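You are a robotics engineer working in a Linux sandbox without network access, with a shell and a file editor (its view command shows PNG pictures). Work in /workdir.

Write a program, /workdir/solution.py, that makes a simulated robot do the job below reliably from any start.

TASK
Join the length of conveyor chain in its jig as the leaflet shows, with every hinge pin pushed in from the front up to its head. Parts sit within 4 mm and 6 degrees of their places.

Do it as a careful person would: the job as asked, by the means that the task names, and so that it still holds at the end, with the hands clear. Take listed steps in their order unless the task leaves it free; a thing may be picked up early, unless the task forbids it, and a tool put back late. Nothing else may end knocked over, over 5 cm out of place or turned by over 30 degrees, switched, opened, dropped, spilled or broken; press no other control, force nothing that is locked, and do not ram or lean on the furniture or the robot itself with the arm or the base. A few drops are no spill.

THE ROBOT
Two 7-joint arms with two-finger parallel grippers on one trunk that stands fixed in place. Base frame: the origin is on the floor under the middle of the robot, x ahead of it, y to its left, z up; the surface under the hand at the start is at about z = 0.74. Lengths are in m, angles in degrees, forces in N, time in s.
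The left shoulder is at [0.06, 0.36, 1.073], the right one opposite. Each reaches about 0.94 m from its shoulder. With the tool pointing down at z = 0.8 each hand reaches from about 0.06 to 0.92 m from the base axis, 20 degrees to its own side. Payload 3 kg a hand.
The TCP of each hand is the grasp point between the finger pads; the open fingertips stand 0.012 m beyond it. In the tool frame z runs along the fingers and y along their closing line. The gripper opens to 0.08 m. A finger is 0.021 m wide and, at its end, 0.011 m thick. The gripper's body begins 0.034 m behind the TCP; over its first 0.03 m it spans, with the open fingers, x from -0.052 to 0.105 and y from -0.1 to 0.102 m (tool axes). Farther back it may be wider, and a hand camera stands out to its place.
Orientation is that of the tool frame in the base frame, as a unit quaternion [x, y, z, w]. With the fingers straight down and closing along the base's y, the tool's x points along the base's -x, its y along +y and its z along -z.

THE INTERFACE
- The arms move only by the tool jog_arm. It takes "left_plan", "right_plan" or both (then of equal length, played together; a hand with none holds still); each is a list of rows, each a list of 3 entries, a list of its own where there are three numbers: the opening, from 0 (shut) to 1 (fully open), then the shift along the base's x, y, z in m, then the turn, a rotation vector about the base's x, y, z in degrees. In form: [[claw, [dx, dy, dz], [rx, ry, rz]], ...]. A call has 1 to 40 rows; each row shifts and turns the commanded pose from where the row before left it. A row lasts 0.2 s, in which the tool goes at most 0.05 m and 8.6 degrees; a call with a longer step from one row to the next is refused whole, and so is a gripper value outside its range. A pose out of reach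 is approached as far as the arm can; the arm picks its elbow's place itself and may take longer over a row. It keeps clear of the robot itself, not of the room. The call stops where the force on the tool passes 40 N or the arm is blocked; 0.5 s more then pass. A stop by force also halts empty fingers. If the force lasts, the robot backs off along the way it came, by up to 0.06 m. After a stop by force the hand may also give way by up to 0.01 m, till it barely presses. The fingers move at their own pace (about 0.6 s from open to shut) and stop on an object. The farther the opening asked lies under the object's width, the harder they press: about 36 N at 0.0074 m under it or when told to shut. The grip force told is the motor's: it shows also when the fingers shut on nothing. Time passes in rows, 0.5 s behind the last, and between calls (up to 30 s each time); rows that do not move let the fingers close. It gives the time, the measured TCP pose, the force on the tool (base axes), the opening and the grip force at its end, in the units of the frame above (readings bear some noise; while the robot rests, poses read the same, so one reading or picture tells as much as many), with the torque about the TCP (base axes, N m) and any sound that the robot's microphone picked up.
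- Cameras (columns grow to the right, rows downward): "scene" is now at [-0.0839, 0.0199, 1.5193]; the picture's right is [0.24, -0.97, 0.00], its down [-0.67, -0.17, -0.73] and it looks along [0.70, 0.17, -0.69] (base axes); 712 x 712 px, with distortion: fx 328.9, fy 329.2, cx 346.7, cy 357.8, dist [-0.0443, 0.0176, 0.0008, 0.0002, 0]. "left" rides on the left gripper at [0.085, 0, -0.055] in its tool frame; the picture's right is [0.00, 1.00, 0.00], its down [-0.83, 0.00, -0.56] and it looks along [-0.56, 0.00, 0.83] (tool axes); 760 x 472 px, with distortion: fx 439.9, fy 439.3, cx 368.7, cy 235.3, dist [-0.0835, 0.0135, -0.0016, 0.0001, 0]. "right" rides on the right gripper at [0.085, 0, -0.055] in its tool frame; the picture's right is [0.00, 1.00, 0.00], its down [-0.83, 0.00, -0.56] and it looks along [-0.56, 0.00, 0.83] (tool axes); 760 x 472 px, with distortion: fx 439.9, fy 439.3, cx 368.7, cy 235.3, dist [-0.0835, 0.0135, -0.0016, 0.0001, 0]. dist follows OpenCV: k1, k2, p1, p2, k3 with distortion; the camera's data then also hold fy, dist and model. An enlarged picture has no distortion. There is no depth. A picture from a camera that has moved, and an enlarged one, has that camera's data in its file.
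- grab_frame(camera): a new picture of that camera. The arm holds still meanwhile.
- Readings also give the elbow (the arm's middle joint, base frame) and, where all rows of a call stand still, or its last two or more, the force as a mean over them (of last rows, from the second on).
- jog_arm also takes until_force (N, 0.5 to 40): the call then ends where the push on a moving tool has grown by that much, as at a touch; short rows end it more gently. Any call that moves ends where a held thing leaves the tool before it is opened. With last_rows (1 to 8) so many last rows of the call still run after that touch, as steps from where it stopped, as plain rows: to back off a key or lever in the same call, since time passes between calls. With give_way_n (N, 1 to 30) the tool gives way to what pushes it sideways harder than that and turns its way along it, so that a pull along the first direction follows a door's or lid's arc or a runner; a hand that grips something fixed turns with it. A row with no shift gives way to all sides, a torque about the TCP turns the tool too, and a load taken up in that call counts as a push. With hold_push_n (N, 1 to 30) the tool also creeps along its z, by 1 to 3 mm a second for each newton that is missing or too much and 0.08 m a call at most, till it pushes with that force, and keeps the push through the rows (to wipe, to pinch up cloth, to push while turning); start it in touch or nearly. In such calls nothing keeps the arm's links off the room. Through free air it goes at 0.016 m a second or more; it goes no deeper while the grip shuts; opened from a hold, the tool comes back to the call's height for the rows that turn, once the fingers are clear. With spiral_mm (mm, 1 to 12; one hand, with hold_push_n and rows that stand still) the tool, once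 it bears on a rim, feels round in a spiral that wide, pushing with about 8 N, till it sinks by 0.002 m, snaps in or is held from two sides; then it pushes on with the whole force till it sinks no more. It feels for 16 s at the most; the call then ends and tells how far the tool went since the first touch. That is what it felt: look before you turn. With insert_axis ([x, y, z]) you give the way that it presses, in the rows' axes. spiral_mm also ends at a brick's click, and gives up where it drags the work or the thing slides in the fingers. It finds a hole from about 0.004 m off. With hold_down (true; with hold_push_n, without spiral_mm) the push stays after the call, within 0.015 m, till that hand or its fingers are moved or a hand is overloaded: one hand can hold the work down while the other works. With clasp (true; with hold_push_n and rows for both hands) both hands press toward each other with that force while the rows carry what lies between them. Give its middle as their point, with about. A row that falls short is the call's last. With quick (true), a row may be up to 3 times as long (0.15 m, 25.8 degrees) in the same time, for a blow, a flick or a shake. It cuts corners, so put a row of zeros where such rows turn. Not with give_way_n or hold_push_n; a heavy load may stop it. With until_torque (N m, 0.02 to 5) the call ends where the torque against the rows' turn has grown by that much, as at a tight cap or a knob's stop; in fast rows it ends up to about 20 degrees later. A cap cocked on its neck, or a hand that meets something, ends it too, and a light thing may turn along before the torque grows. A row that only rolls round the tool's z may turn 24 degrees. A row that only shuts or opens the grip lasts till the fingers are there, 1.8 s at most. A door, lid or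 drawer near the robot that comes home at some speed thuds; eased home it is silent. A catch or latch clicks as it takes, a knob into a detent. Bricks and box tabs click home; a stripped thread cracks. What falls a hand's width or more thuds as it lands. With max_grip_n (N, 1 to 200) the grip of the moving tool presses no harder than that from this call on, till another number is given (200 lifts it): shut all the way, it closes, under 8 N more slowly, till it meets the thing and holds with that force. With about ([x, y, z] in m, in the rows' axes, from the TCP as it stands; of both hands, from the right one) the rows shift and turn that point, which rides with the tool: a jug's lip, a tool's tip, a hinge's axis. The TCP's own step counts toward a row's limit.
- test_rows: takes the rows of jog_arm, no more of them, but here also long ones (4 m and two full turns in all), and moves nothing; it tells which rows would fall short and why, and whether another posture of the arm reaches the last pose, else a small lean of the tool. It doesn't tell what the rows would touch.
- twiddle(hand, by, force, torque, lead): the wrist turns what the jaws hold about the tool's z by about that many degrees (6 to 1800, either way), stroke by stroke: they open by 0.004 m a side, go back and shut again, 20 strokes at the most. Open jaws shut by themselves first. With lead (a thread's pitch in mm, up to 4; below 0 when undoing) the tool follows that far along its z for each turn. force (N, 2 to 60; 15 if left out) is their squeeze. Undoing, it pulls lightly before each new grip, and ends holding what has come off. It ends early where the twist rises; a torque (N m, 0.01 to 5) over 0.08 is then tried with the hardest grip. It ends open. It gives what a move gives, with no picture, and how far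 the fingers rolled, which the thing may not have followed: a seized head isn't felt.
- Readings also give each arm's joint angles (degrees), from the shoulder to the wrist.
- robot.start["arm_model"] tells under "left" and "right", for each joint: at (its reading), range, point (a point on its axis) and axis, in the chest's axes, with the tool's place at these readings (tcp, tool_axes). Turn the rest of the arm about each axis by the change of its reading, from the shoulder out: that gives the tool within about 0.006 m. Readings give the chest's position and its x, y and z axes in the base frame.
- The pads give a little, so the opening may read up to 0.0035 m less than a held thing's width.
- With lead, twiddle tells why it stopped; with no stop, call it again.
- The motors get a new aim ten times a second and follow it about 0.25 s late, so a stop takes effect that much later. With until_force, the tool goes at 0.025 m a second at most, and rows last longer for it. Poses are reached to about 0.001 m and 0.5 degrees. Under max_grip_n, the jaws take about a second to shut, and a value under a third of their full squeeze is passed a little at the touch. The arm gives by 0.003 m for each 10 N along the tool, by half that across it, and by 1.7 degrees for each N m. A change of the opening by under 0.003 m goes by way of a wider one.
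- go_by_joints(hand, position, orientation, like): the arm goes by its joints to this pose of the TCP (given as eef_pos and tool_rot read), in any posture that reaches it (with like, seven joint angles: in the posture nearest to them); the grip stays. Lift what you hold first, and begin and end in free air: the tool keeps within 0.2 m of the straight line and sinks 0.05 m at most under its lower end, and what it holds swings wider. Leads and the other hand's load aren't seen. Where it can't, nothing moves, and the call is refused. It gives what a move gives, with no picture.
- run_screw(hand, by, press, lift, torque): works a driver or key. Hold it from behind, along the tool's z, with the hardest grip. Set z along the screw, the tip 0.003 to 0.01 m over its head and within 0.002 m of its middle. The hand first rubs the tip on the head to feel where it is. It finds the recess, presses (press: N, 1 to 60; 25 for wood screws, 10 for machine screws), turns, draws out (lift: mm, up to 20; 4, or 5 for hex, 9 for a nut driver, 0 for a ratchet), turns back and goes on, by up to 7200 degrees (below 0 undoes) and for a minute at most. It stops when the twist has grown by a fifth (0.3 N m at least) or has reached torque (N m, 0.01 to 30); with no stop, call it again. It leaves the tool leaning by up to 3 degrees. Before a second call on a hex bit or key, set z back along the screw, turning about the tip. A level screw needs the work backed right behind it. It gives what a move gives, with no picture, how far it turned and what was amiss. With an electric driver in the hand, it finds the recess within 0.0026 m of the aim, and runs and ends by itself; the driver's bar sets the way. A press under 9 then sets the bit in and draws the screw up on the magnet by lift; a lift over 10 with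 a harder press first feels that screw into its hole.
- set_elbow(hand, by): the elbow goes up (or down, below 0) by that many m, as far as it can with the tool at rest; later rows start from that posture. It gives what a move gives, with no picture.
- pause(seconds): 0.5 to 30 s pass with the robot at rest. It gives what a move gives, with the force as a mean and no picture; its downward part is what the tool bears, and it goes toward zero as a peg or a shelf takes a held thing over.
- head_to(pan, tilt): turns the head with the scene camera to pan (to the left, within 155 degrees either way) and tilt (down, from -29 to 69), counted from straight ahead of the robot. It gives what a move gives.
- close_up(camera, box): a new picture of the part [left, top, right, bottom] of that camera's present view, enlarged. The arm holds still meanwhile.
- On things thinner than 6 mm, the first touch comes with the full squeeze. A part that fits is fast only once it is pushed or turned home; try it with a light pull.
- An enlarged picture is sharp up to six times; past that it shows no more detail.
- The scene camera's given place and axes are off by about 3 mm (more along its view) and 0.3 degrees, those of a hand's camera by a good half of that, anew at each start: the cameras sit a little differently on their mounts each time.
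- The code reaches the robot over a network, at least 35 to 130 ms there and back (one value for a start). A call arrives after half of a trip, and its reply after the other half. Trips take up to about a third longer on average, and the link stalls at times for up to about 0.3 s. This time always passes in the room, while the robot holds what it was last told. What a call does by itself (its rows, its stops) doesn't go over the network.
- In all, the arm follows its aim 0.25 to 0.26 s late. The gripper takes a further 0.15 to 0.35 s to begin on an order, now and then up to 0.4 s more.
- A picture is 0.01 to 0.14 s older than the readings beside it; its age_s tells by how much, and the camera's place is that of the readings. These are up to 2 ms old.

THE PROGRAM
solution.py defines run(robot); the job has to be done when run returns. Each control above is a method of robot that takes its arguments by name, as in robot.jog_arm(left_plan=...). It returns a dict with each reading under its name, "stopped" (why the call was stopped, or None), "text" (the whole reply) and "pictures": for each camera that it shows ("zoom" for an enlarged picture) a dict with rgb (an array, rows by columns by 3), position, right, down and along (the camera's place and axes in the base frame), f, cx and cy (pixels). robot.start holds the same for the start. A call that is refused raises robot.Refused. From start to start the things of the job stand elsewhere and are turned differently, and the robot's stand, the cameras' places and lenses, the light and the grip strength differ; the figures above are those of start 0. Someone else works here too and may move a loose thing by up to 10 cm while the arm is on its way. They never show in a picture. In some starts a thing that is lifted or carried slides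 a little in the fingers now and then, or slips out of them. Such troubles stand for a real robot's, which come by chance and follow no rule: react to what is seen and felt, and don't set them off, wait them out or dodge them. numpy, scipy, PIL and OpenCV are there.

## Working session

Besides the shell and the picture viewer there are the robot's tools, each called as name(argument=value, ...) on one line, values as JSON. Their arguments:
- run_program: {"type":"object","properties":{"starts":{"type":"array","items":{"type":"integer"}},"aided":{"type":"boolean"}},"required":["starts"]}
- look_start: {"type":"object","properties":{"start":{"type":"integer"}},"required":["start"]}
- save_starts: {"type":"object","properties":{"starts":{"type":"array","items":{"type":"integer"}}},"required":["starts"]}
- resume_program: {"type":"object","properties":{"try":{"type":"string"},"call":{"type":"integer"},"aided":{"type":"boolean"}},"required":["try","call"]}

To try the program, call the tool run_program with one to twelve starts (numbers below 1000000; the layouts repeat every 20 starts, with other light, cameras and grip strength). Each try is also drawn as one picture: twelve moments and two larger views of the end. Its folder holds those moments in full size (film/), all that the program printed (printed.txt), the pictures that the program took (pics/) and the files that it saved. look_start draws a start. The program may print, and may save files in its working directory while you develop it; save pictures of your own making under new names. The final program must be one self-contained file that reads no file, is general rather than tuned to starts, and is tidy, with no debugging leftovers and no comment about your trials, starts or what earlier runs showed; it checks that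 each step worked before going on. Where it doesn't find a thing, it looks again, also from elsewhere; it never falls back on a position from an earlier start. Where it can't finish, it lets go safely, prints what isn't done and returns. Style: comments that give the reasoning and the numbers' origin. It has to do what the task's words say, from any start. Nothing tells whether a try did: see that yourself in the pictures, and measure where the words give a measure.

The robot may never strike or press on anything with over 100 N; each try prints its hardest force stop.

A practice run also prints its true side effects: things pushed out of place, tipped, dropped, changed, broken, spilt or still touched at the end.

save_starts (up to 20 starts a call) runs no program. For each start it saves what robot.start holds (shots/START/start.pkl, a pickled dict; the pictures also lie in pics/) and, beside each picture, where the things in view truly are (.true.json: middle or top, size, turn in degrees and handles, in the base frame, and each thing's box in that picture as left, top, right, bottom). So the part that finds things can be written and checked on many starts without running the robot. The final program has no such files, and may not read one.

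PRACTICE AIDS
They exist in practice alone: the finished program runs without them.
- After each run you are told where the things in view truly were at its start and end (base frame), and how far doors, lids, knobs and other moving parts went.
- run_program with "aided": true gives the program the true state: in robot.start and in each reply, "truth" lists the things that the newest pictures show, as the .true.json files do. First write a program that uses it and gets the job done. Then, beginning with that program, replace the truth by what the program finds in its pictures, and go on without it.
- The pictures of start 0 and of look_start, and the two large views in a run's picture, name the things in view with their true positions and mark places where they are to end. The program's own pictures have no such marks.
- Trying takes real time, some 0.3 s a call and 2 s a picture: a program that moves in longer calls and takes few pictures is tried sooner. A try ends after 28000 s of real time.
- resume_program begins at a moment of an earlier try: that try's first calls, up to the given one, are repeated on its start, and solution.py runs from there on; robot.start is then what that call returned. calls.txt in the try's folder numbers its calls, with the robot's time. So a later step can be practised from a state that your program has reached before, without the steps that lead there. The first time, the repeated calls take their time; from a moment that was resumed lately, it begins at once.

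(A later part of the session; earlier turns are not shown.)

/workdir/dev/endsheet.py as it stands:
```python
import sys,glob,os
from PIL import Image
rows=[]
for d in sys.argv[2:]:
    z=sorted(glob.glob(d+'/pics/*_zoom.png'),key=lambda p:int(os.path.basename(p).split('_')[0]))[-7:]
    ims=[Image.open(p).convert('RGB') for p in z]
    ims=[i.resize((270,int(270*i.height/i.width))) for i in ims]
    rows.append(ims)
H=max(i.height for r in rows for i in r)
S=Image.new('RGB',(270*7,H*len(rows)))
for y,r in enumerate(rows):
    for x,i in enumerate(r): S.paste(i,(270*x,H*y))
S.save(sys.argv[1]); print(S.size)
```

run_program(starts=[1214,1215,1216,1217,1218,1219])

```text
start 1214: the program ran to its end; ended at 937 s after 475 calls; force stops 0; side effects: none; picture: runs/033_start1214/film.png
truly, at the start (base frame, m): plain link middle [0.471, 0.495, 0.748], turned -176.0 degrees; flight link middle [0.819, 0.371, 0.762], turned -91.0 degrees; plain link middle [0.394, 0.396, 0.748], turned 160.0 degrees; plain link middle [0.422, 0.291, 0.748], turned -62.0 degrees; plain link middle [0.728, 0.195, 0.748], turned -102.0 degrees; flight link middle [0.518, 0.397, 0.762], turned 131.0 degrees; plain link middle [0.711, 0.079, 0.748], turned -11.0 degrees; plain link middle [0.436, 0.2, 0.748], turned -4.0 degrees; hinge pin middle [0.652, -0.111, 0.763], turned -90.0 degrees; hinge pin middle [0.652, -0.141, 0.763], turned -90.0 degrees; hinge pin middle [0.652, -0.169, 0.763], turned -90.0 degrees; hinge pin middle [0.652, -0.201, 0.763], turned -90.0 degrees; hinge pin middle [0.652, -0.229, 0.763], turned -90.0 degrees; hinge pin middle [0.652, -0.261, 0.763], turned -90.0 degrees; hinge pin middle [0.652, -0.289, 0.763], turned -90.0 degrees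; chain leaflet middle [0.885, -0.04, 0.873], turned -87.0 degrees
truly, at the end (base frame, m): plain link middle [0.535, 0.032, 0.778], turned -90.0 degrees; flight link middle [0.535, 0.151, 0.792], turned -90.0 degrees; plain link middle [0.535, -0.048, 0.778], turned -90.0 degrees; plain link middle [0.535, 0.111, 0.778], turned -90.0 degrees; plain link middle [0.535, -0.089, 0.778], turned -90.0 degrees; flight link middle [0.535, -0.008, 0.792], turned -90.0 degrees; plain link middle [0.535, 0.19, 0.778], turned -90.0 degrees; plain link middle [0.535, 0.072, 0.778], turned -90.0 degrees; hinge pin middle [0.53, 0.171, 0.777], turned -90.0 degrees; hinge pin middle [0.53, 0.131, 0.777], turned -90.0 degrees; hinge pin middle [0.53, 0.092, 0.777], turned -90.0 degrees; hinge pin middle [0.53, 0.052, 0.777], turned -90.0 degrees
link 1: the left arm stopped: stopped in row 9 (left hand): the held thing left the tool; the commanded pose is now the measured one
link 5: the fingers did not close on the part as they should
The chain is joined and every pin is home.

start 1215: the program ran to its end; ended at 873 s after 426 calls; force stops 0; side effects: none; picture: runs/033_start1215/film.png
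truly, at the start (base frame, m): plain link middle [0.82, 0.325, 0.748], turned -81.0 degrees; flight link middle [0.813, 0.021, 0.762], turned -19.0 degrees; plain link middle [0.49, 0.433, 0.748], turned -21.0 degrees; plain link middle [0.768, 0.104, 0.748], turned -85.0 degrees; plain link middle [0.551, 0.292, 0.748], turned -179.0 degrees; flight link middle [0.544, 0.122, 0.762], turned 26.0 degrees; plain link middle [0.519, -0.179, 0.748], turned 51.0 degrees; plain link middle [0.519, -0.003, 0.748], turned 78.0 degrees; hinge pin middle [0.752, -0.11, 0.763], turned -90.0 degrees; hinge pin middle [0.752, -0.14, 0.763], turned -90.0 degrees; hinge pin middle [0.752, -0.169, 0.763], turned -90.0 degrees; hinge pin middle [0.752, -0.2, 0.763], turned -90.0 degrees; hinge pin middle [0.752, -0.229, 0.763], turned -90.0 degrees; hinge pin middle [0.752, -0.26, 0.763], turned -90.0 degrees; hinge pin middle [0.752, -0.289, 0.763], turned -90.0 degrees
truly, at the end (base frame, m): plain link middle [0.635, -0.049, 0.778], turned -90.0 degrees; flight link middle [0.635, -0.009, 0.792], turned -90.0 degrees; plain link middle [0.635, 0.072, 0.778], turned -91.0 degrees; plain link middle [0.635, 0.032, 0.778], turned -90.0 degrees; plain link middle [0.635, 0.112, 0.778], turned -90.0 degrees; flight link middle [0.635, 0.152, 0.792], turned -90.0 degrees; plain link middle [0.635, 0.192, 0.778], turned -90.0 degrees; plain link middle [0.635, -0.089, 0.778], turned -90.0 degrees; hinge pin middle [0.63, 0.172, 0.777], turned -90.0 degrees; hinge pin middle [0.63, 0.092, 0.777], turned -90.0 degrees; hinge pin middle [0.63, 0.052, 0.777], turned -90.0 degrees; hinge pin middle [0.63, 0.132, 0.777], turned -90.0 degrees
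The chain is joined and every pin is home.

start 1216: the program ran to its end; ended at 990 s after 467 calls; force stops 0; side effects: none; picture: runs/033_start1216/film.png
truly, at the start (base frame, m): plain link middle [0.544, 0.19, 0.748], turned 103.0 degrees; flight link middle [0.54, 0.298, 0.762], turned -34.0 degrees; plain link middle [0.528, 0.449, 0.748], turned -133.0 degrees; plain link middle [0.719, 0.334, 0.748], turned -86.0 degrees; plain link middle [0.903, 0.333, 0.748], turned -146.0 degrees; flight link middle [0.754, 0.182, 0.762], turned 70.0 degrees; plain link middle [0.749, 0.042, 0.748], turned 38.0 degrees; plain link middle [0.505, 0.092, 0.748], turned 71.0 degrees; hinge pin middle [0.752, -0.11, 0.763], turned -90.0 degrees; hinge pin middle [0.752, -0.14, 0.763], turned -90.0 degrees; hinge pin middle [0.752, -0.169, 0.763], turned -90.0 degrees; hinge pin middle [0.752, -0.2, 0.763], turned -90.0 degrees; hinge pin middle [0.752, -0.229, 0.763], turned -90.0 degrees; hinge pin middle [0.752, -0.26, 0.763], turned -90.0 degrees; hinge pin middle [0.752, -0.289, 0.763], turned -90.0 degrees
truly, at the end (base frame, m): plain link middle [0.635, -0.047, 0.778], turned -90.0 degrees; flight link middle [0.635, 0.151, 0.792], turned -90.0 degrees; plain link middle [0.635, 0.072, 0.778], turned -90.0 degrees; plain link middle [0.635, 0.032, 0.778], turned -90.0 degrees; plain link middle [0.635, -0.088, 0.778], turned -90.0 degrees; flight link middle [0.635, -0.007, 0.792], turned -90.0 degrees; plain link middle [0.635, 0.191, 0.778], turned -90.0 degrees; plain link middle [0.635, 0.111, 0.778], turned -90.0 degrees; hinge pin middle [0.63, 0.171, 0.777], turned -90.0 degrees; hinge pin middle [0.63, 0.131, 0.777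], turned -90.0 degrees; hinge pin middle [0.63, 0.092, 0.777], turned -90.0 degrees; hinge pin middle [0.63, 0.052, 0.777], turned -90.0 degrees
link 3: the left arm stopped: stopped in row 15 (left hand): the held thing left the tool; the commanded pose is now the measured one
link 7: the left arm stopped: stopped in row 11 (left hand): the held thing left the tool; the commanded pose is now the measured one
The chain is joined and every pin is home.

start 1217: the program ran to its end; ended at 807 s after 397 calls; force stops 0; side effects: none; picture: runs/033_start1217/film.png
truly, at the start (base frame, m): plain link middle [0.416, 0.2, 0.748], turned -45.0 degrees; flight link middle [0.633, 0.328, 0.762], turned -89.0 degrees; plain link middle [0.425, 0.288, 0.748], turned 88.0 degrees; plain link middle [0.628, 0.197, 0.748], turned -98.0 degrees; plain link middle [0.613, -0.03, 0.748], turned -87.0 degrees; flight link middle [0.411, 0.438, 0.762], turned -129.0 degrees; plain link middle [0.41, 0.025, 0.748], turned -155.0 degrees; plain link middle [0.645, 0.074, 0.748], turned -21.0 degrees; hinge pin middle [0.652, -0.16, 0.763], turned -90.0 degrees; hinge pin middle [0.652, -0.19, 0.763], turned -90.0 degrees; hinge pin middle [0.652, -0.219, 0.763], turned -90.0 degrees; hinge pin middle [0.652, -0.25, 0.763], turned -90.0 degrees; hinge pin middle [0.652, -0.279, 0.763], turned -90.0 degrees; hinge pin middle [0.652, -0.31, 0.763], turned -90.0 degrees; hinge pin middle [0.652, -0.339, 0.763], turned -90.0 degrees; chain leaflet middle [0.841, 0.106, 0.873], turned -89.0 degrees
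truly, at the end (base frame, m): plain link middle [0.535, 0.022, 0.778], turned -90.0 degrees; flight link middle [0.535, 0.102, 0.792], turned -90.0 degrees; plain link middle [0.535, -0.019, 0.778], turned -89.0 degrees; plain link middle [0.535, -0.099, 0.778], turned -89.0 degrees; plain link middle [0.536, -0.139, 0.778], turned -90.0 degrees; flight link middle [0.535, -0.059, 0.792], turned -89.0 degrees; plain link middle [0.535, 0.063, 0.778], turned -90.0 degrees; plain link middle [0.535, 0.142, 0.778], turned -90.0 degrees; hinge pin middle [0.53, 0.122, 0.777], turned -90.0 degrees; hinge pin middle [0.53, 0.082, 0.777], turned -90.0 degrees; hinge pin middle [0.53, 0.042, 0.777], turned -90.0 degrees; hinge pin middle [0.53, 0.002, 0.777], turned -89.0 degrees
The chain is joined and every pin is home.

start 1218: the program ran to its end; ended at 762 s after 374 calls; force stops 0; side effects: none; picture: runs/033_start1218/film.png
truly, at the start (base frame, m): plain link middle [0.437, 0.154, 0.748], turned 42.0 degrees; flight link middle [0.762, 0.13, 0.762], turned 174.0 degrees; plain link middle [0.557, 0.358, 0.748], turned -66.0 degrees; plain link middle [0.579, 0.232, 0.748], turned -76.0 degrees; plain link middle [0.413, -0.078, 0.748], turned 174.0 degrees; flight link middle [0.661, 0.298, 0.762], turned 4.0 degrees; plain link middle [0.651, -0.125, 0.748], turned 154.0 degrees; plain link middle [0.475, 0.051, 0.748], turned 19.0 degrees; hinge pin middle [0.652, -0.21, 0.763], turned -90.0 degrees; hinge pin middle [0.652, -0.24, 0.763], turned -90.0 degrees; hinge pin middle [0.652, -0.269, 0.763], turned -90.0 degrees; hinge pin middle [0.652, -0.3, 0.763], turned -90.0 degrees; hinge pin middle [0.652, -0.329, 0.763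], turned -90.0 degrees; hinge pin middle [0.652, -0.36, 0.763], turned -90.0 degrees; hinge pin middle [0.652, -0.389, 0.763], turned -90.0 degrees; chain leaflet middle [0.872, -0.141, 0.873], turned -101.0 degrees
truly, at the end (base frame, m): plain link middle [0.535, -0.03, 0.778], turned -90.0 degrees; flight link middle [0.535, -0.11, 0.792], turned -90.0 degrees; plain link middle [0.536, -0.15, 0.778], turned -90.0 degrees; plain link middle [0.535, -0.19, 0.778], turned -91.0 degrees; plain link middle [0.535, -0.07, 0.778], turned -90.0 degrees; flight link middle [0.535, 0.052, 0.792], turned -90.0 degrees; plain link middle [0.535, 0.011, 0.778], turned -90.0 degrees; plain link middle [0.535, 0.092, 0.778], turned -90.0 degrees; hinge pin middle [0.53, 0.072, 0.777], turned -90.0 degrees; hinge pin middle [0.53, -0.009, 0.777], turned -90.0 degrees; hinge pin middle [0.53, -0.05, 0.777], turned -90.0 degrees; hinge pin middle [0.53, 0.032, 0.777], turned -90.0 degrees
link 6: a part does not lie as it seemed to
The chain is joined and every pin is home.

start 1219: the program ran to its end; ended at 896 s after 426 calls; force stops 0; side effects: none; picture: runs/033_start1219/film.png
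truly, at the start (base frame, m): plain link middle [0.504, 0.226, 0.748], turned -96.0 degrees; flight link middle [0.736, 0.29, 0.762], turned 2.0 degrees; plain link middle [0.627, 0.454, 0.748], turned 124.0 degrees; plain link middle [0.767, 0.028, 0.748], turned 2.0 degrees; plain link middle [0.763, 0.46, 0.748], turned 147.0 degrees; flight link middle [0.524, 0.371, 0.762], turned 35.0 degrees; plain link middle [0.56, -0.256, 0.748], turned -115.0 degrees; plain link middle [0.536, 0.091, 0.748], turned -134.0 degrees; hinge pin middle [0.752, -0.11, 0.763], turned -90.0 degrees; hinge pin middle [0.752, -0.14, 0.763], turned -90.0 degrees; hinge pin middle [0.752, -0.169, 0.763], turned -90.0 degrees; hinge pin middle [0.752, -0.2, 0.763], turned -90.0 degrees; hinge pin middle [0.752, -0.229, 0.763], turned -90.0 degrees; hinge pin middle [0.752, -0.26, 0.763], turned -90.0 degrees; hinge pin middle [0.752, -0.289, 0.763], turned -90.0 degrees
truly, at the end (base frame, m): plain link middle [0.635, 0.071, 0.778], turned -90.0 degrees; flight link middle [0.635, -0.009, 0.792], turned -90.0 degrees; plain link middle [0.635, -0.049, 0.778], turned -89.0 degrees; plain link middle [0.635, 0.031, 0.778], turned -90.0 degrees; plain link middle [0.635, -0.089, 0.778], turned -90.0 degrees; flight link middle [0.635, 0.151, 0.792], turned -90.0 degrees; plain link middle [0.635, 0.112, 0.778], turned -90.0 degrees; plain link middle [0.635, 0.191, 0.778], turned -90.0 degrees; hinge pin middle [0.63, 0.171, 0.777], turned -90.0 degrees; hinge pin middle [0.63, 0.051, 0.777], turned -90.0 degrees; hinge pin middle [0.63, 0.011, 0.777], turned -90.0 degrees; hinge pin middle [0.63, 0.131, 0.777], turned -90.0 degrees; hinge pin middle [0.63, 0.091, 0.777], turned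 -90.0 degrees; hinge pin middle [0.63, -0.029, 0.777], turned -89.0 degrees
link 5: the left arm stopped: stopped in row 18 (left hand): the held thing left the tool; the commanded pose is now the measured one
The chain is joined and every pin is home.
```

```bash
cd /workdir && python3 dev/endsheet.py /tmp/end033.png runs/033_start12*; grep -c "left the tool" runs/03[123]_start12*/printed.txt | grep -v ":0"; cat runs/03[123]_start12*/printed.txt | sed 's/^[a-z]* [0-9a-z]*: //; s/stopped in row.*: the held/the held/; s/the \(left\|right\) arm/the arm/' | sort | uniq -c
```

```text
(1890, 1008)
runs/031_start1200/printed.txt:1
runs/031_start1203/printed.txt:1
runs/031_start1204/printed.txt:1
runs/032_start1207/printed.txt:1
runs/032_start1208/printed.txt:1
runs/032_start1212/printed.txt:1
runs/033_start1214/printed.txt:1
runs/033_start1216/printed.txt:2
runs/033_start1219/printed.txt:1
     20 The chain is joined and every pin is home.
      3 a part does not lie as it seemed to
     10 the arm stopped: the held thing left the tool; the commanded pose is now the measured one
      2 the fingers did not close on the part as they should
      1 the hand met something in front of the jig
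      1 the hand met something on the way down
```

View /tmp/end033.png

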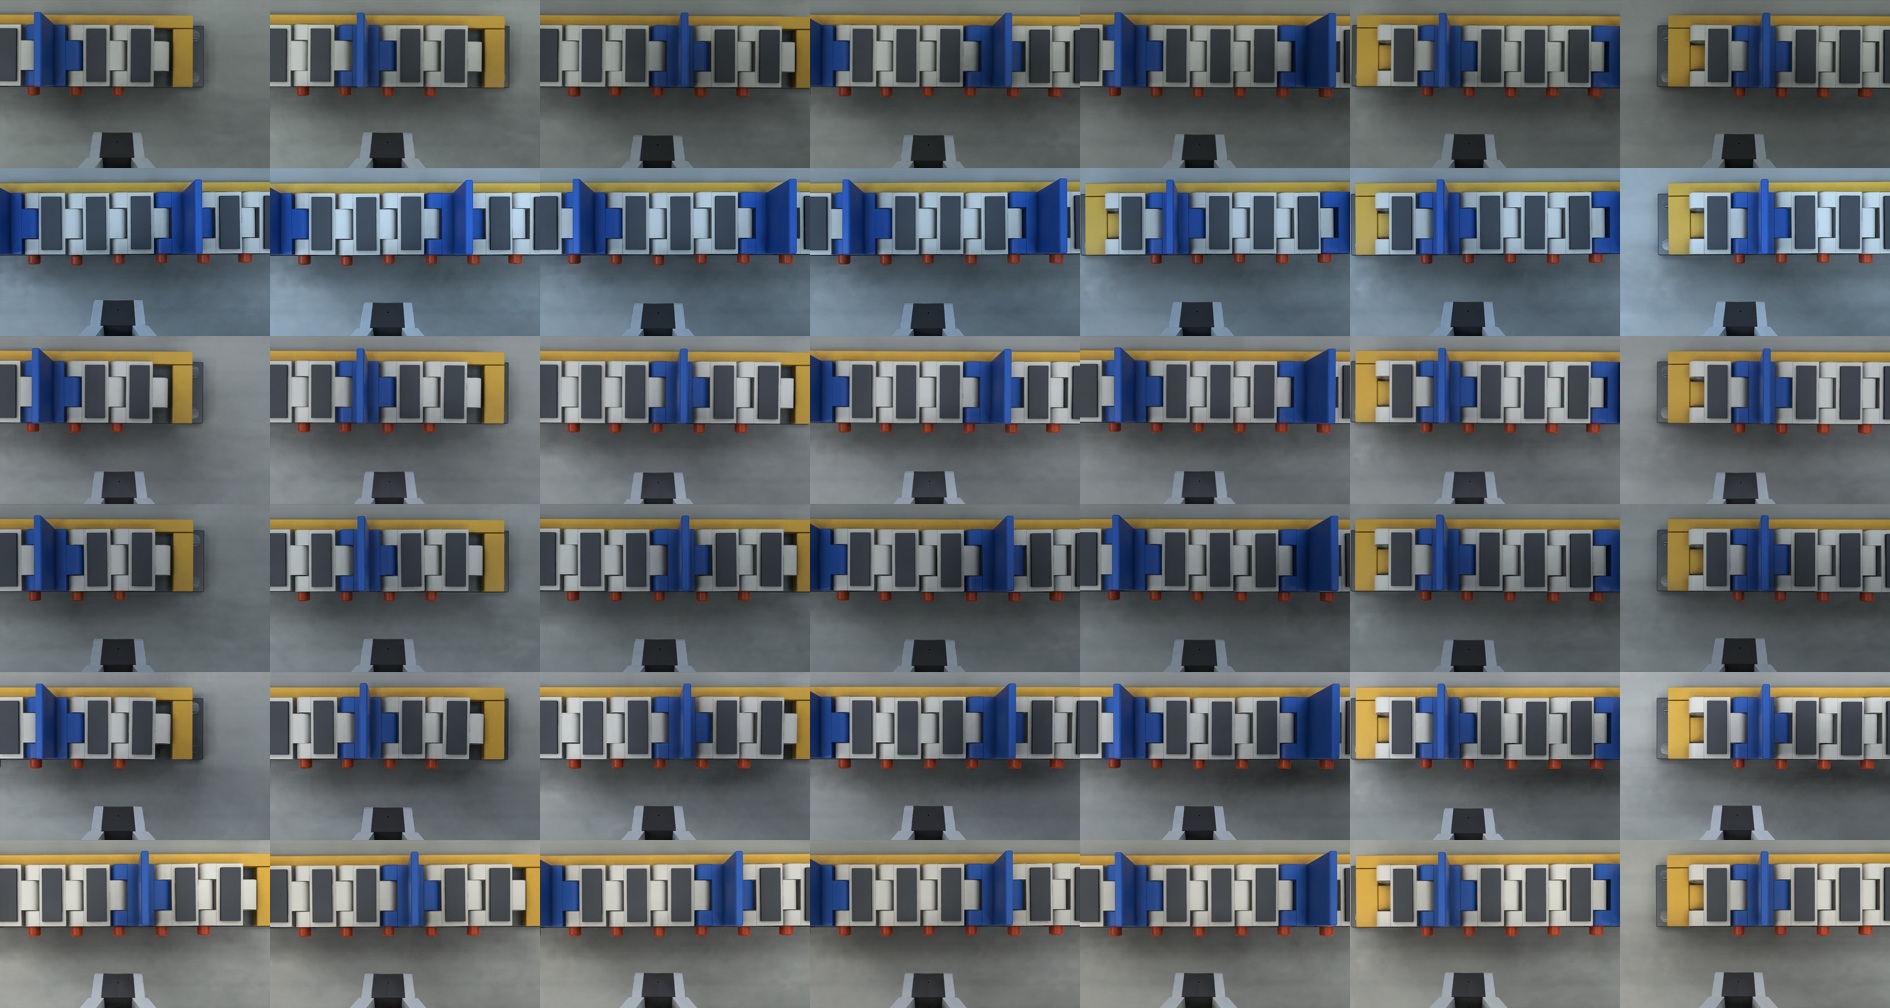

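```bash
cd /workdir && sed -n 1,420p solution.py
```

```text
"""Joins the conveyor chain in its jig: eight links and seven hinge pins, in the leaflet's order.

Seeing. The scene camera finds the jig, the leaflet's stand and the parts to about 10 mm. What has to be exact is
measured again from close by with a hand's camera, by laying the part's outline on the picture's edges: each part
before it is taken, how it sits in the fingers, and the rail and the links that it has to meet.

Links. A link is gripped across its sides, set against the jig's back rail and slid to the left till its fork has
taken its neighbour's tongue. One that is far off, hemmed in or fallen over is first put down somewhere handier.

Pins. A pin is pinched by its head, fed into its hole from the front with light taps, and pushed home with the shut
fingertips. A picture then has to show the head against the link.

Mishaps. A step that fails its check raises Trouble. The hand is then emptied, the table is looked at afresh and
the work goes on from what is really there. One arm works at a time while the other waits out to the side.
"""

import collections
import contextlib
import copy
import functools
import itertools

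import cv2
import numpy as np
from scipy.spatial import ConvexHull
from scipy.spatial.transform import Rotation

inv, norm = np.linalg.inv, np.linalg.norm


# ------------------------------------------------------------------------------------------------
# Poses: 4 x 4 matrices, in mm and degrees
# ------------------------------------------------------------------------------------------------

def pose(place=(0, 0, 0), axes=np.eye(3)):
    T = np.eye(4)
    T[:3, :3], T[:3, 3] = axes, place
    return T


def shift(x=0.0, y=0.0, z=0.0):
    return pose((x, y, z))


def turn(x=0.0, y=0.0, z=0.0):
    return pose(axes=Rotation.from_rotvec([x, y, z], degrees=True).as_matrix())


def nudge(six):
    return shift(*six[:3]) @ turn(*six[3:])


def rotvec(T):
    return Rotation.from_matrix(T[:3, :3]).as_rotvec(degrees=True)


def offset(A, B):
    """B as seen from A: shift and rotation vector."""
    T = inv(A) @ B
    return np.r_[T[:3, 3], rotvec(T)]


def apply(T, points):
    return np.asarray(points, float) @ T[:3, :3].T + T[:3, 3]


def heading(vector):
    return np.degrees(np.arctan2(vector[1], vector[0]))


def wrap(angle):
    return (angle + 180) % 360 - 180


def unit(vectors):
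    return vectors / np.maximum(norm(vectors, axis=-1, keepdims=True), 1e-12)


def apart(A, B):
    """Distance of two poses as seen from above."""
    return norm(A[:2, 3] - B[:2, 3])


def upright(T):
    """The pose with its tilt taken out."""
    return shift(*T[:3, 3]) @ turn(z=heading(T[:, 0]))


DOWN = turn(y=180)      # fingers straight down, closing along y, the camera's side toward -x


# ------------------------------------------------------------------------------------------------
# Shapes
# ------------------------------------------------------------------------------------------------

class Solid:
    """A convex body. Parts are lists of these, both to match pictures and to keep clear."""

    def __init__(self, points, bevel=0.0):
        self.points, self.bevel = np.asarray(points, float), bevel
        hull = ConvexHull(self.points)
        faces = hull.equations
        self.planes = np.unique(faces.round(6), axis=0)
        edges = []
        for i, (corners, neighbours) in enumerate(zip(hull.simplices, hull.neighbors)):
            for k, j in enumerate(neighbours):
                if j > i and faces[i, :3] @ faces[j, :3] < 0.9999:
                    edges.append([*self.points[np.delete(corners, k)], faces[i, :3], faces[j, :3]])
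        self.edges = np.array(edges)
        self.skin = np.unique(np.concatenate([np.linspace(a, b, int(norm(b - a) // 8) + 2)
                                              for a, b in self.edges[:, :2]]).round(1), axis=0)

    def distance(self, points):
        """How far the points lie outside (never more than they do); below 0 inside."""
        return (points @ self.planes[:, :3].T + self.planes[:, 3]).max(-1)

    def hides(self, points, eye):
        """Whether the body lies between each point and the eye."""
        height = points @ self.planes[:, :3].T + self.planes[:, 3]
        slope = (eye - points) @ self.planes[:, :3].T
        crossing = -height / np.where(np.abs(slope) < 1e-9, 1e-9, slope)
        enters = np.where(slope < 0, crossing, 0).max(1)
        leaves = np.where(slope >= 0, crossing, 1).min(1)
        return np.maximum(enters, 0) < np.minimum(leaves, 1)

    def outline(self, eye, step):
        """Samples of the edges that show from the eye: points, directions along and outward, and
        whether the edge is on the silhouette."""
        a, b, n1, n2 = self.edges.transpose(1, 0, 2)
        front1, front2 = ((eye - a) * n1).sum(1) > 0, ((eye - a) * n2).sum(1) > 0
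        bend = (n1 * n2).sum(1)
        sharp, rim = bend < 0.8, front1 ^ front2
        shown = np.flatnonzero(rim | (sharp & front1))
        counts = np.maximum(1, norm(b - a, axis=1)[shown] // step).astype(int)
        e = np.repeat(shown, counts)
        share = np.concatenate([(np.arange(n) + 0.5) / n for n in counts])
        points, along = a[e] + (b - a)[e] * share[:, None], unit((b - a)[e])
        mitre = (n1 + n2)[e]
        across = unit(np.cross(along, eye - points))
        across *= np.sign((across * mitre).sum(1))[:, None]
        outward = np.where(rim[e, None], across, unit(mitre))
        # A rounded edge shows a little inside the sharp corner.
        points += self.bevel * sharp[e, None] * (outward - mitre / (1 + bend[e, None]))
        return points, along, outward, rim[e]


def box(x, y, z, bevel=0.0):
    return Solid(list(itertools.product(x, y, z)), bevel)


def lug(side, y):
    """A hinge lug: round about its hole, flat where it joins the link's body."""
    arc = np.radians(np.linspace(-90, 90, 13))
    profile = [(PITCH / 2 + 7.4 * np.cos(a), AXIS_Z + 7.45 * np.sin(a)) for a in arc] + [(11.9, 0), (11.9, 14.9)]
    return Solid([(side * x, v, z) for x, z in profile for v in y], 0.4)


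def turned(profile, bevel=0.0):
    """A round body about the y axis, from (y, radius) pairs."""
    arc = np.radians(np.arange(0, 360, 15))
    return Solid([(r * np.cos(a), y, r * np.sin(a)) for y, r in profile for a in arc], bevel)


class Part:
    """What a thing looks like: its solids and the colour that sets it off."""

    def __init__(self, colour, solids):
        self.colour, self.solids = colour, solids
        self.points = np.concatenate([s.points for s in solids])
        self.middle = (self.points.min(0) + self.points.max(0)) / 2


# All sizes were measured in close-ups from several sides.
# Link: origin under its middle, +x toward the tongue, the fork at -x, the hinge holes along y.
PITCH, AXIS_Z, LINK_WIDTH = 40.0, 7.5, 56.0
LINK_BODY = [box((-11.9, 11.9), (-27.9, 27.9), (0, 14.9), 0.4),
             lug(1, (-13.4, 13.4)), lug(-1, (13.9, 27.9)), lug(-1, (-27.9, -13.9))]
PLAIN = Part('white', LINK_BODY + [box((-9.05, 9.05), (-23.9, 23.9), (14.9, 16.75), 0.4)])
FLIGHT = Part('blue', LINK_BODY + [box((-2.85, 2.85), (-27.65, 27.65), (14.9, 44.0), 0.4)])

# Pin: origin under its head, +y toward the tip.
PIN_LENGTH, SHAFT_WIDTH, HEAD_LENGTH, HEAD_WIDTH = 54.8, 5.8, 8.6, 10.8
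PIN = Part('red', [turned([(-HEAD_LENGTH, HEAD_WIDTH / 2), (0, HEAD_WIDTH / 2)], 0.5),
                   turned([(0, SHAFT_WIDTH / 2), (50.3, SHAFT_WIDTH / 2), (PIN_LENGTH, 1.5)])])

# Jig: origin on the bed in the corner of the back rail and the left stop, +x along the chain, +y back.
JIG_LENGTH, BED_HEIGHT, RAIL_HEIGHT = 339.7, 30.0, 6.0
JIG = Part('yellow', [box((-21.2, 358.9), (0, 12.2), (0, 5.3), 0.5),
                      box((-21.2, 0), (-56.3, -0.3), (0, 5.1), 0.5),
                      box((0, 14.8), (-40.3, -16.6), (0, 5.4), 0.5),
                      box((JIG_LENGTH, 358.9), (-56.3, -0.3), (0, 5.1), 0.5)])

JIG_BODY = JIG.solids + [box((-22, 360), (-56.5, 12.5), (-BED_HEIGHT, 0)),      # the bed
                         box((-47, 385), (-58, 14), (-BED_HEIGHT, -21))]        # its foot
LINK_PLACES = [shift(28 + PITCH * i, -28.3) for i in range(8)]
FORK_HOLE = shift(-PITCH / 2, -LINK_WIDTH / 2, AXIS_Z)      # a pin that is home, seen from the link

# Leaflet: an A3 sheet on a stand. Origin under the middle of its front edge, +y back.
LEAFLET_LEAN = 26.8
# Strokes on the sheet (across and up, from and to) along its title and drawings, and over blank paper.
LEAFLET_INK = [(-192, 287, 42, 287), (-188, 234, -110, 219), (-73, 204, -5, 194), (-62, 225, -38, 223),
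               (32, 224, 195, 197), (-183, 141, -5, 106), (3, 148, 178, 111), (-195, 58, -120, 40),
               (-86, 64, 38, 36), (62, 50, 193, 50)]
LEAFLET_BLANK = [(60, 287, 200, 287), (-185, 256, -60, 256), (-195, 198, -95, 198), (-180, 168, -60, 168),
                 (18, 172, 165, 172), (-195, 105, -105, 105), (-90, 88, 45, 88), (62, 75, 200, 75),
                 (-195, 16, 200, 16), (18, 254, 165, 254), (-206, 75, -206, 270), (206, 10, 206, 270),
                 (-104, 22, -104, 90), (52, 22, 52, 80)]
# It is found to about 10 mm, so the body to keep clear of is that much larger.
LEAFLET = [Solid([(x, y, z) for x in (-222, 222) for y, z in ((-12, 0), (134, 290), (205, 0))])]

# The hand, in the tool frame, with about 2 mm to spare: its body (measured by touch, as it is thicker than it
# looks), the box on its back, the camera on its stalk, and the wrist. The camera's place is from the robot's data.
CAMERA = pose((85, 0, -55), np.array([[0, 1, 0], [-0.828, 0, -0.561], [-0.561, 0, 0.828]]).T)
HAND = [Solid([(x, side * y, z) for side in (1, -1) for xs, y, z in (
            ((-33, 33), 102, -33), ((-44, 36), 65, -33), ((-36, 35), 105, -56), ((-54, 47), 70, -56),
            ((-36, 36), 107, -105), ((-56, 50), 70, -105)) for x in xs]),
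        box((-55, -20), (-19, 19), (-80, -38)),
        Solid([(x, y, z) for x, z in ((95, -42), (111, -64), (90, -82), (30, -102), (30, -82), (76, -55))
               for y in (-15, 15)]),
        box((-80, 80), (-80, 80), (-300, -105))]
FINGERTIP = 12.0


@functools.lru_cache(maxsize=None)
def fingers(opening, margin=0.0):
    sections = [(FINGERTIP + margin, 9.5, 12), (-4, 10.5, 13.5), (-22, 11, 26), (-34, 11, 27)]
    return [Solid([(x, side * (opening / 2 + y), z) for z, half, thick in part
                   for x in (-half - margin, half + margin) for y in (-margin, thick + margin)])
            for side in (1, -1) for part in (sections[:2], sections[1:])]


class Line:
    """A single edge that always shows; it stands in for a solid."""

    def __init__(self, start, end, outward):
        self.points, self.outward = np.linspace(start, end, 12), np.tile(outward, (12, 1))

    def outline(self, eye, step):
        return self.points, unit(np.gradient(self.points, axis=0)), self.outward, np.ones(12, bool)

    def hides(self, points, eye):
        return np.zeros(len(points), bool)


# The end and the outer side of each black fingertip when the hand is open, as a camera at its told place sees them.
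RUBBER_TIPS = Part('black', [line for side in (1, -1) for line in (
    Line((9.4, side * 42, 9.55), (9.4, side * 47.5, 9.55), (0, 0, 1)),
    Line((9.4, side * 49.3, 8), (9.4, side * 49.3, -3), (0, side, 0)))])


def gap(bodies, others):
    """About the least distance between two lists of (pose, solids); below 0 if they overlap."""
    least = np.inf
    for (A, first), (B, second) in itertools.product(bodies, others):
        for T, skins, solids in ((inv(B) @ A, first, second), (inv(A) @ B, second, first)):
            points = apply(T, np.concatenate([s.skin for s in skins]))
            least = min(least, *(s.distance(points).min() for s in solids))
    return least


# ------------------------------------------------------------------------------------------------
# Pictures: the outline of a part's model is laid on the edges that a picture shows
# ------------------------------------------------------------------------------------------------

def camera_pose(picture):
    u, _, v = np.linalg.svd(np.array([picture['right'], picture['down'], picture['along']]).T)
    return pose(np.array(picture['position']) * 1000, u @ v)


class View:
    """An undistorted picture, its camera's pose and the things known to stand in its way."""

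    def __init__(self, picture, T, blockers=()):
        self.pose, self.blockers = T, list(blockers)
        self.focus, self.centre = picture['f'], np.array([picture['cx'], picture['cy']])
        self.size = np.array(picture['rgb'].shape[1::-1])
        self.rgb = cv2.GaussianBlur(picture['rgb'].astype(np.float32), (0, 0), 0.8)
        # Table, bed and plain links are all grey, so the median pixel shows the colour cast.
        sample = self.rgb[::6, ::6].reshape(-1, 3) + 1
        self.rgb /= np.median(sample / sample.mean(1, keepdims=True), axis=0)
        self.rgb *= 150 / max(np.percentile(sample.mean(1), 85), 30)
        self.planes = {}

    def plane(self, colour):
        """One grey-scale picture in which things of that colour are bright."""
        if colour not in self.planes:
            weights = {'white': (1 / 3,) * 3, 'black': (-1 / 3,) * 3, 'yellow': (0.5, 0.5, -1),
                       'red': (1, -0.5, -0.5), 'blue': (-0.5, -0.5, 1), 'amber': (0, 1, -1)}[colour]
            self.planes[colour] = self.rgb @ np.array(weights, np.float32)
        return self.planes[colour]

    def project(self, points):
        q = (points - self.pose[:3, 3]) @ self.pose[:3, :3]
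        return self.centre + self.focus * q[..., :2] / np.maximum(q[..., 2:], 1)

    def inside(self, pixels, margin=2):
        return ((pixels > margin) & (pixels < self.size - 1 - margin)).all(-1)

    def at_height(self, pixels, z):
        """Where the rays through these pixels cross a level plane."""
        flat = (np.asarray(pixels, float) - self.centre) / self.focus
        rays = np.concatenate([flat, np.ones_like(flat[..., :1])], -1) @ self.pose[:3, :3].T
        return self.pose[:3, 3] + rays * ((z - self.pose[2, 3]) / np.minimum(rays[..., 2:], -1e-3))

    def sample(self, image, pixels):
        grid = pixels.reshape(len(pixels), -1, 2).astype(np.float32)
        values = cv2.remap(image, grid[..., 0], grid[..., 1], cv2.INTER_LINEAR, borderMode=cv2.BORDER_REPLICATE)
        return values.reshape(pixels.shape[:-1] + image.shape[2:])

    def hidden(self, points, others=()):
        """Which points (base frame) lie behind a blocker or behind one of the other (pose, solids)."""
        covered = np.zeros(len(points), bool)
        for T, solids in self.blockers + list(others):
            local, eye = apply(inv(T), points), apply(inv(T), self.pose[:3, 3])
            for solid in solids:
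                covered |= solid.hides(local, eye)
        return covered


class Edges:
    """For each visible sample of a part's outline, the nearest clear edge within `reach` mm."""

    def __init__(self, view, part, T, reach, others=()):
        self.view = view
        eye = apply(inv(T), view.pose[:3, 3])
        points, along, outward, rim = map(np.concatenate, zip(*[s.outline(eye, 1.5) for s in part.solids]))
        pixels = view.project(apply(T, points))
        # Just outside a rounded edge, so that a solid doesn't hide its own outline.
        keep = view.inside(pixels) & ~view.hidden(apply(T, points + 0.7 * outward), [(T, part.solids), *others])
        if part.colour in ('yellow', 'red'):        # their inner edges are too faint to trust
            keep &= rim
        points, along, outward, rim, pixels = points[keep], along[keep], outward[keep], rim[keep], pixels[keep]
        self.expected = len(points)
        self.points, self.pixels, self.normals, self.scale = points, pixels, pixels, np.zeros(0)
        if not self.expected:
            return
        tangent = unit(view.project(apply(T, points + 0.1 * along)) - pixels)
        normal, away = tangent[:, ::-1] * [1, -1], view.project(apply(T, points + 0.1 * outward)) - pixels
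        normal *= np.where((away * normal).sum(1) < 0, -1, 1)[:, None]
        scale = view.focus / norm(eye - points, axis=1)                     # pixels per mm
        span = int(max(2, reach * np.median(scale))) + 1
        steps = np.arange(-span - 2, span + 3)
        grid = (pixels[:, None, None] + steps[:, None, None] * normal[:, None, None]
                + np.array([-2, 0, 2])[:, None] * tangent[:, None, None])
        fall = self.fall(part.colour, grid)
        if part.colour == 'white':                  # lit or shaded, it may be brighter or darker than the table
            fall = np.abs(fall)
        elif part.colour == 'blue':
            fall = np.where(rim[:, None], np.maximum(fall, 0), 0) + np.abs(self.fall('white', grid)) / 2
        before, middle, after = fall[:, :-2], fall[:, 1:-1], fall[:, 2:]
        strength = np.where((middle >= before) & (middle > after) & (middle > 1.0), middle, 0)
        best = (np.sqrt(strength) * np.exp(-(steps[2:-2] / span) ** 2)).argmax(1)
        before, middle, after, strength = (a[np.arange(len(best)), best] for a in (before, middle, after, strength))
        found = steps[2:-2][best] + 0.5 * (before - after) / np.minimum(before - 2 * middle + after, -1e-6)
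        good = strength > 0
        self.points, self.normals, self.scale = points[good], normal[good], scale[good]
        self.pixels = (pixels + found[:, None] * normal)[good]

    def fall(self, colour, grid):
        profile = self.view.sample(self.view.plane(colour), grid).mean(2)
        return (profile[:, :-2] - profile[:, 2:]) / 2

    def misses(self, T):
        """How far (mm) the model's outline lies from each edge."""
        return ((self.view.project(apply(T, self.points)) - self.pixels) * self.normals).sum(1) / self.scale


def robust_step(misses, x, spread, width):
    """Gauss-Newton on the misses; those beyond `width` count less, and x stays within about `spread`."""
    for _ in range(3):
        r = misses(x)
        slopes = np.array([(misses(x + dx) - r) / 0.01 for dx in 0.01 * np.eye(len(x))]).T
        # An edge is found to 0.1 mm, but neighbouring samples err alike, so each counts as good to 1 mm only.
        weight = 1 / (1 + (r / width) ** 2) ** 2
        x = x - np.linalg.solve(slopes.T @ (slopes * weight[:, None]) + np.diag(1 / spread ** 2),
                                slopes.T @ (weight * r) + x / spread ** 2)
    return x


def fit(view, part, guess, spread, reaches=(3, 2, 1.2, 0.7), others=()):
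    """The part's pose near the guess in a view (or in a list of them), and the share of its visible outline that
    lies on an edge. `spread` is how far off the guess may be, along and about the part's own axes."""
    x, spread, views = np.zeros(6), np.array(spread, float), view if isinstance(view, list) else [view]

    def misses(x):
        return np.concatenate([e.misses(guess @ nudge(x)) for e in edges])

    for reach in reaches:
        for _ in range(3):
            edges = [Edges(view, part, guess @ nudge(x), reach, others) for view in views]
            if any(e.expected < 12 or not len(e.points) for e in edges):
                return guess, 0.0
            before, x = x, robust_step(misses, x, spread, reach / 2.5)
            if norm(x - before) < reach / 4:
                break
    close = np.abs(misses(x)) < np.maximum(0.3, 0.7 / np.concatenate([e.scale for e in edges]))
    return guess @ nudge(x), close.sum() / sum(e.expected for e in edges)


def best_fit(view, part, guesses, spread, reaches=(3, 2, 1.2, 0.7), others=()):
    return max((fit(view, part, guess, spread, reaches, others) for guess in guesses), key=lambda found: found[1])


# ------------------------------------------------------------------------------------------------
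# Finding things in a picture of any camera
# ------------------------------------------------------------------------------------------------

class Thing:
    def __init__(self, part, T, match=1.0):
        self.part, self.pose, self.match = part, T, match

    @property
    def middle(self):
        return apply(self.pose, self.part.middle)

    @property
    def body(self):
        return self.pose, self.part.solids

    def is_at(self, other):
```

```bash
cd /workdir && md5sum solution.py && for d in runs/03[123]_start12*; do cmp -s solution.py $d/solution.py || echo differs $d; done; grep -nEi "truth|open\(|imwrite|pickle|np\.load|np\.save|environ|debug|dbg|hook|todo|trial|layout|earlier run|sleep|start [0-9]" solution.py; echo ---; grep -n "print(" solution.py; awk 'length>120' solution.py | wc -l; python3 -m pyflakes solution.py 2>&1 | head; grep -n -B3 -A8 "^CHAIN" solution.py; grep -n "#" solution.py | sed -n 45,200p | cut -c1-170
```

```text
e6b924d334ddd07b472a22890c6c0c60  solution.py
---
1743:                print(f'{name(step)}: {trouble}')
1756:        print('Not done: ' + ', '.join(left) if left else 'The chain is joined and every pin is home.')
0
python3.13: No module named pyflakes
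848-# ------------------------------------------------------------------------------------------------
849-
850-# The leaflet: the links from left to right, and its steps 2 to 9. Pin i joins links i - 1 and i.
851:CHAIN = [PLAIN, FLIGHT, PLAIN, PLAIN, PLAIN, FLIGHT, PLAIN, PLAIN]
852-STEPS = [('link', 0), ('link', 1), ('pin', 1), ('link', 2), ('link', 3), ('pin', 2), ('pin', 3),
853-         ('link', 4), ('link', 5), ('pin', 4), ('pin', 5), ('link', 6), ('link', 7), ('pin', 6), ('pin', 7)]
854-
855-TABLE = 740.0       # from the task; the jig gives the exact height
856-CRUISE = 85.0       # of fingers and load over the table: 10 mm more than the flights in the jig
857-PIN_LANE = [box((20, 320), (-150, -56), (0, 50))]     # where the fingers bring the pins in
858-LINK_LANE = [box((-20, 50), (-40, 40), (0, 40))]      # where they bring a link in, seen from its place
859-RACK_PINS = -7.0    # the pins' axes in their rack, from the height of the jig's bed
657:# ------------------------------------------------------------------------------------------------
658:# The robot
659:# ------------------------------------------------------------------------------------------------
704:    # From the arm model: the wrist's middle lies 207 mm behind the TCP and 88 mm toward the shoulder,
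705:    # and at most 718 mm from the shoulder. The last joint ends at -209 and 119; the elbow's swing takes up to 14.
711:        self.side = 1 if name == 'left' else -1     # the two arms count their joints in opposite senses
712:        self.camera, self.jig, self.first_jig = CAMERA, None, None      # measured by Job.calibrate
713:        self.aim = self.pose                        # rows count from the commanded pose, not from the measured one
748:        # The fingers have to point downward, and the wrist bends them 37 degrees toward the shoulder at most.
764:        # A row turns 8.6 degrees at most. Downward it goes slowly, as the load could drop under the hand.
812:        if stopped:         # the commanded pose stays on the line, as far along as the tool got
846:# ------------------------------------------------------------------------------------------------
847:# The job
848:# ------------------------------------------------------------------------------------------------
850:# The leaflet: the links from left to right, and its steps 2 to 9. Pin i joins links i - 1 and i.
855:TABLE = 740.0       # from the task; the jig gives the exact height
856:CRUISE = 85.0       # of fingers and load over the table: 10 mm more than the flights in the jig
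857:PIN_LANE = [box((20, 320), (-150, -56), (0, 50))]     # where the fingers bring the pins in
858:LINK_LANE = [box((-20, 50), (-40, 40), (0, 40))]      # where they bring a link in, seen from its place
859:RACK_PINS = -7.0    # the pins' axes in their rack, from the height of the jig's bed
860:PIN_DROOP = 2.8     # a pin on the table rests on its head and its tip
861:PINCH = 8.0         # things are held this far beyond the TCP, so that the hand's body clears the flights
862:DETOUR = 9.0        # the cost of putting a part down and taking it anew; changing arms costs 1.5, a failed try 10
871:        self.widths = width - slack - 3.6, width + slack + 1        # the pads give by up to 3.5 mm
872:        self.rest = np.eye(4)       # how the part stands on the table when the fingers open
873:        self.ends = np.eye(4)       # and how it lies after that
883:    if part is PIN:     # the head is pinched at the pads' front edge, the shaft points to the camera's side
887:        for grip in found:      # 3 mm high, so that the table doesn't count as in the way; the last bit is felt
894:        found.append(Grip((-11, 0, 11), spin, lean, 64, LINK_WIDTH, cost + 2))        # by the fork
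896:            found.append(Grip((0, 0, 32), spin + 90, lean, 24, 6, cost + 2))            # by the flight
897:        elif abs(lean) < 25:        # one finger on the tongue's tip, one in the fork, which is 28 mm wide
899:        # As a last resort: a link is 73 mm across its corners, so the open hand goes over it at any heading.
923:    # Failing that, a plain link is moved on its back to where the hand has more room.
959:        self.loose = []         # things that lie about
960:        self.seen = []          # every place where something has lain: the table surely reaches there
961:        self.chain = []         # poses of the links in the jig, seen from the jig
962:        self.gaps = {}          # by how much each joint's two holes miss each other along the chain
963:        self.threaded = set()   # joints with a pin in them
964:        self.pinned = set()     # joints whose pin is home
965:        self.attempts = []      # (arm, grip, place) of each pick that was begun and hasn't worked
967:        self.lost_at = []       # where things went missing
968:        self.doubted = []       # things that a close look did not bear out
980:    # ---- looking ----
988:        # What doesn't lie flat is kept: this camera misses fallen things, and a shoulder may hide the rack.
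990:        for x in ((-420, 220), (120, 720)):     # in two halves, for about 1 mm a pixel
1039:        for x, y in ((0, -20), (-50, -20), (50, -20), (0, 30), (0, -60)):       # black tips need a light ground
1123:        def credible(thing):        # clutter matches about 0.3 of an outline, and more of a pin's simple one
1131:        # A pin on top of the chain looks much like one lower down, but that one would be hidden.
1134:        # One that is known to lean may pass for one that lies flat, so both have their say.
1170:    # ---- getting about ----
1230:    # ---- choosing what to take, and how ----
1327:    # ---- picking up and putting down ----
1363:        up = unit([0, 0, 1] - tool[2, 1] * tool[:3, 1])     # along the pads, even if the thing leans
1374:        held[1, 3] = inv(grip.tool)[1, 3]       # closing has centred it
1386:        across = np.abs(load.pose[1, :3])       # the closing line, in the thing's axes
1408:        if arm.pose[2, 3] > tool[2, 3] + 13:        # more than it can have slid in the fingers
1431:    # ---- links ----
1452:        lane = 55 if y > -22 else -100      # 42 mm off the jig's walls; a link is 37 from its middle to a corner
1464:        # The last link comes in with its tongue raised over the right stop, turned about the fork's hole.
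1473:            # Up to its neighbour, but as much toward its own place as the pin's play allows.
1477:        # The fingers must stay above the rail, and the hand above the flights.
1494:            # Press on the tongue from farther in front and wipe back: the fork drops on and takes it to the rail.
1515:        if Edges(view, CHAIN[slot], chain[slot][0], 1, others).expected < 110:     # 300 samples in full view
1518:        if match < 0.75:    # the pad's edge and the link's lie 4 mm apart and can be taken for each other
1579:    # ---- pins ----
1614:        # Short of home: fingers that touch the link would drag the chain along as they open.
1621:            # The pointed tip finds the hole from 2 mm off. Taps of 2.5 N don't tip the pin in the fingers,
1622:            # and its height is what one picture shows least well.
1629:                # Held up at the tongue: the pin drags the loose fork to and fro till the holes meet.
1638:        except Trouble:     # lifting a pin that is partly in would lift the chain
1663:            if depth > (-0.6 if force else -1.0):       # the tongue's side play alone is 1 mm
1673:        # A pin that has fallen on the table may line up with the hole as seen from one place, but not from two.
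1689:    # ---- the whole ----
1705:        if step[0] == 'pin':        # a second pin must never be driven at the first
```

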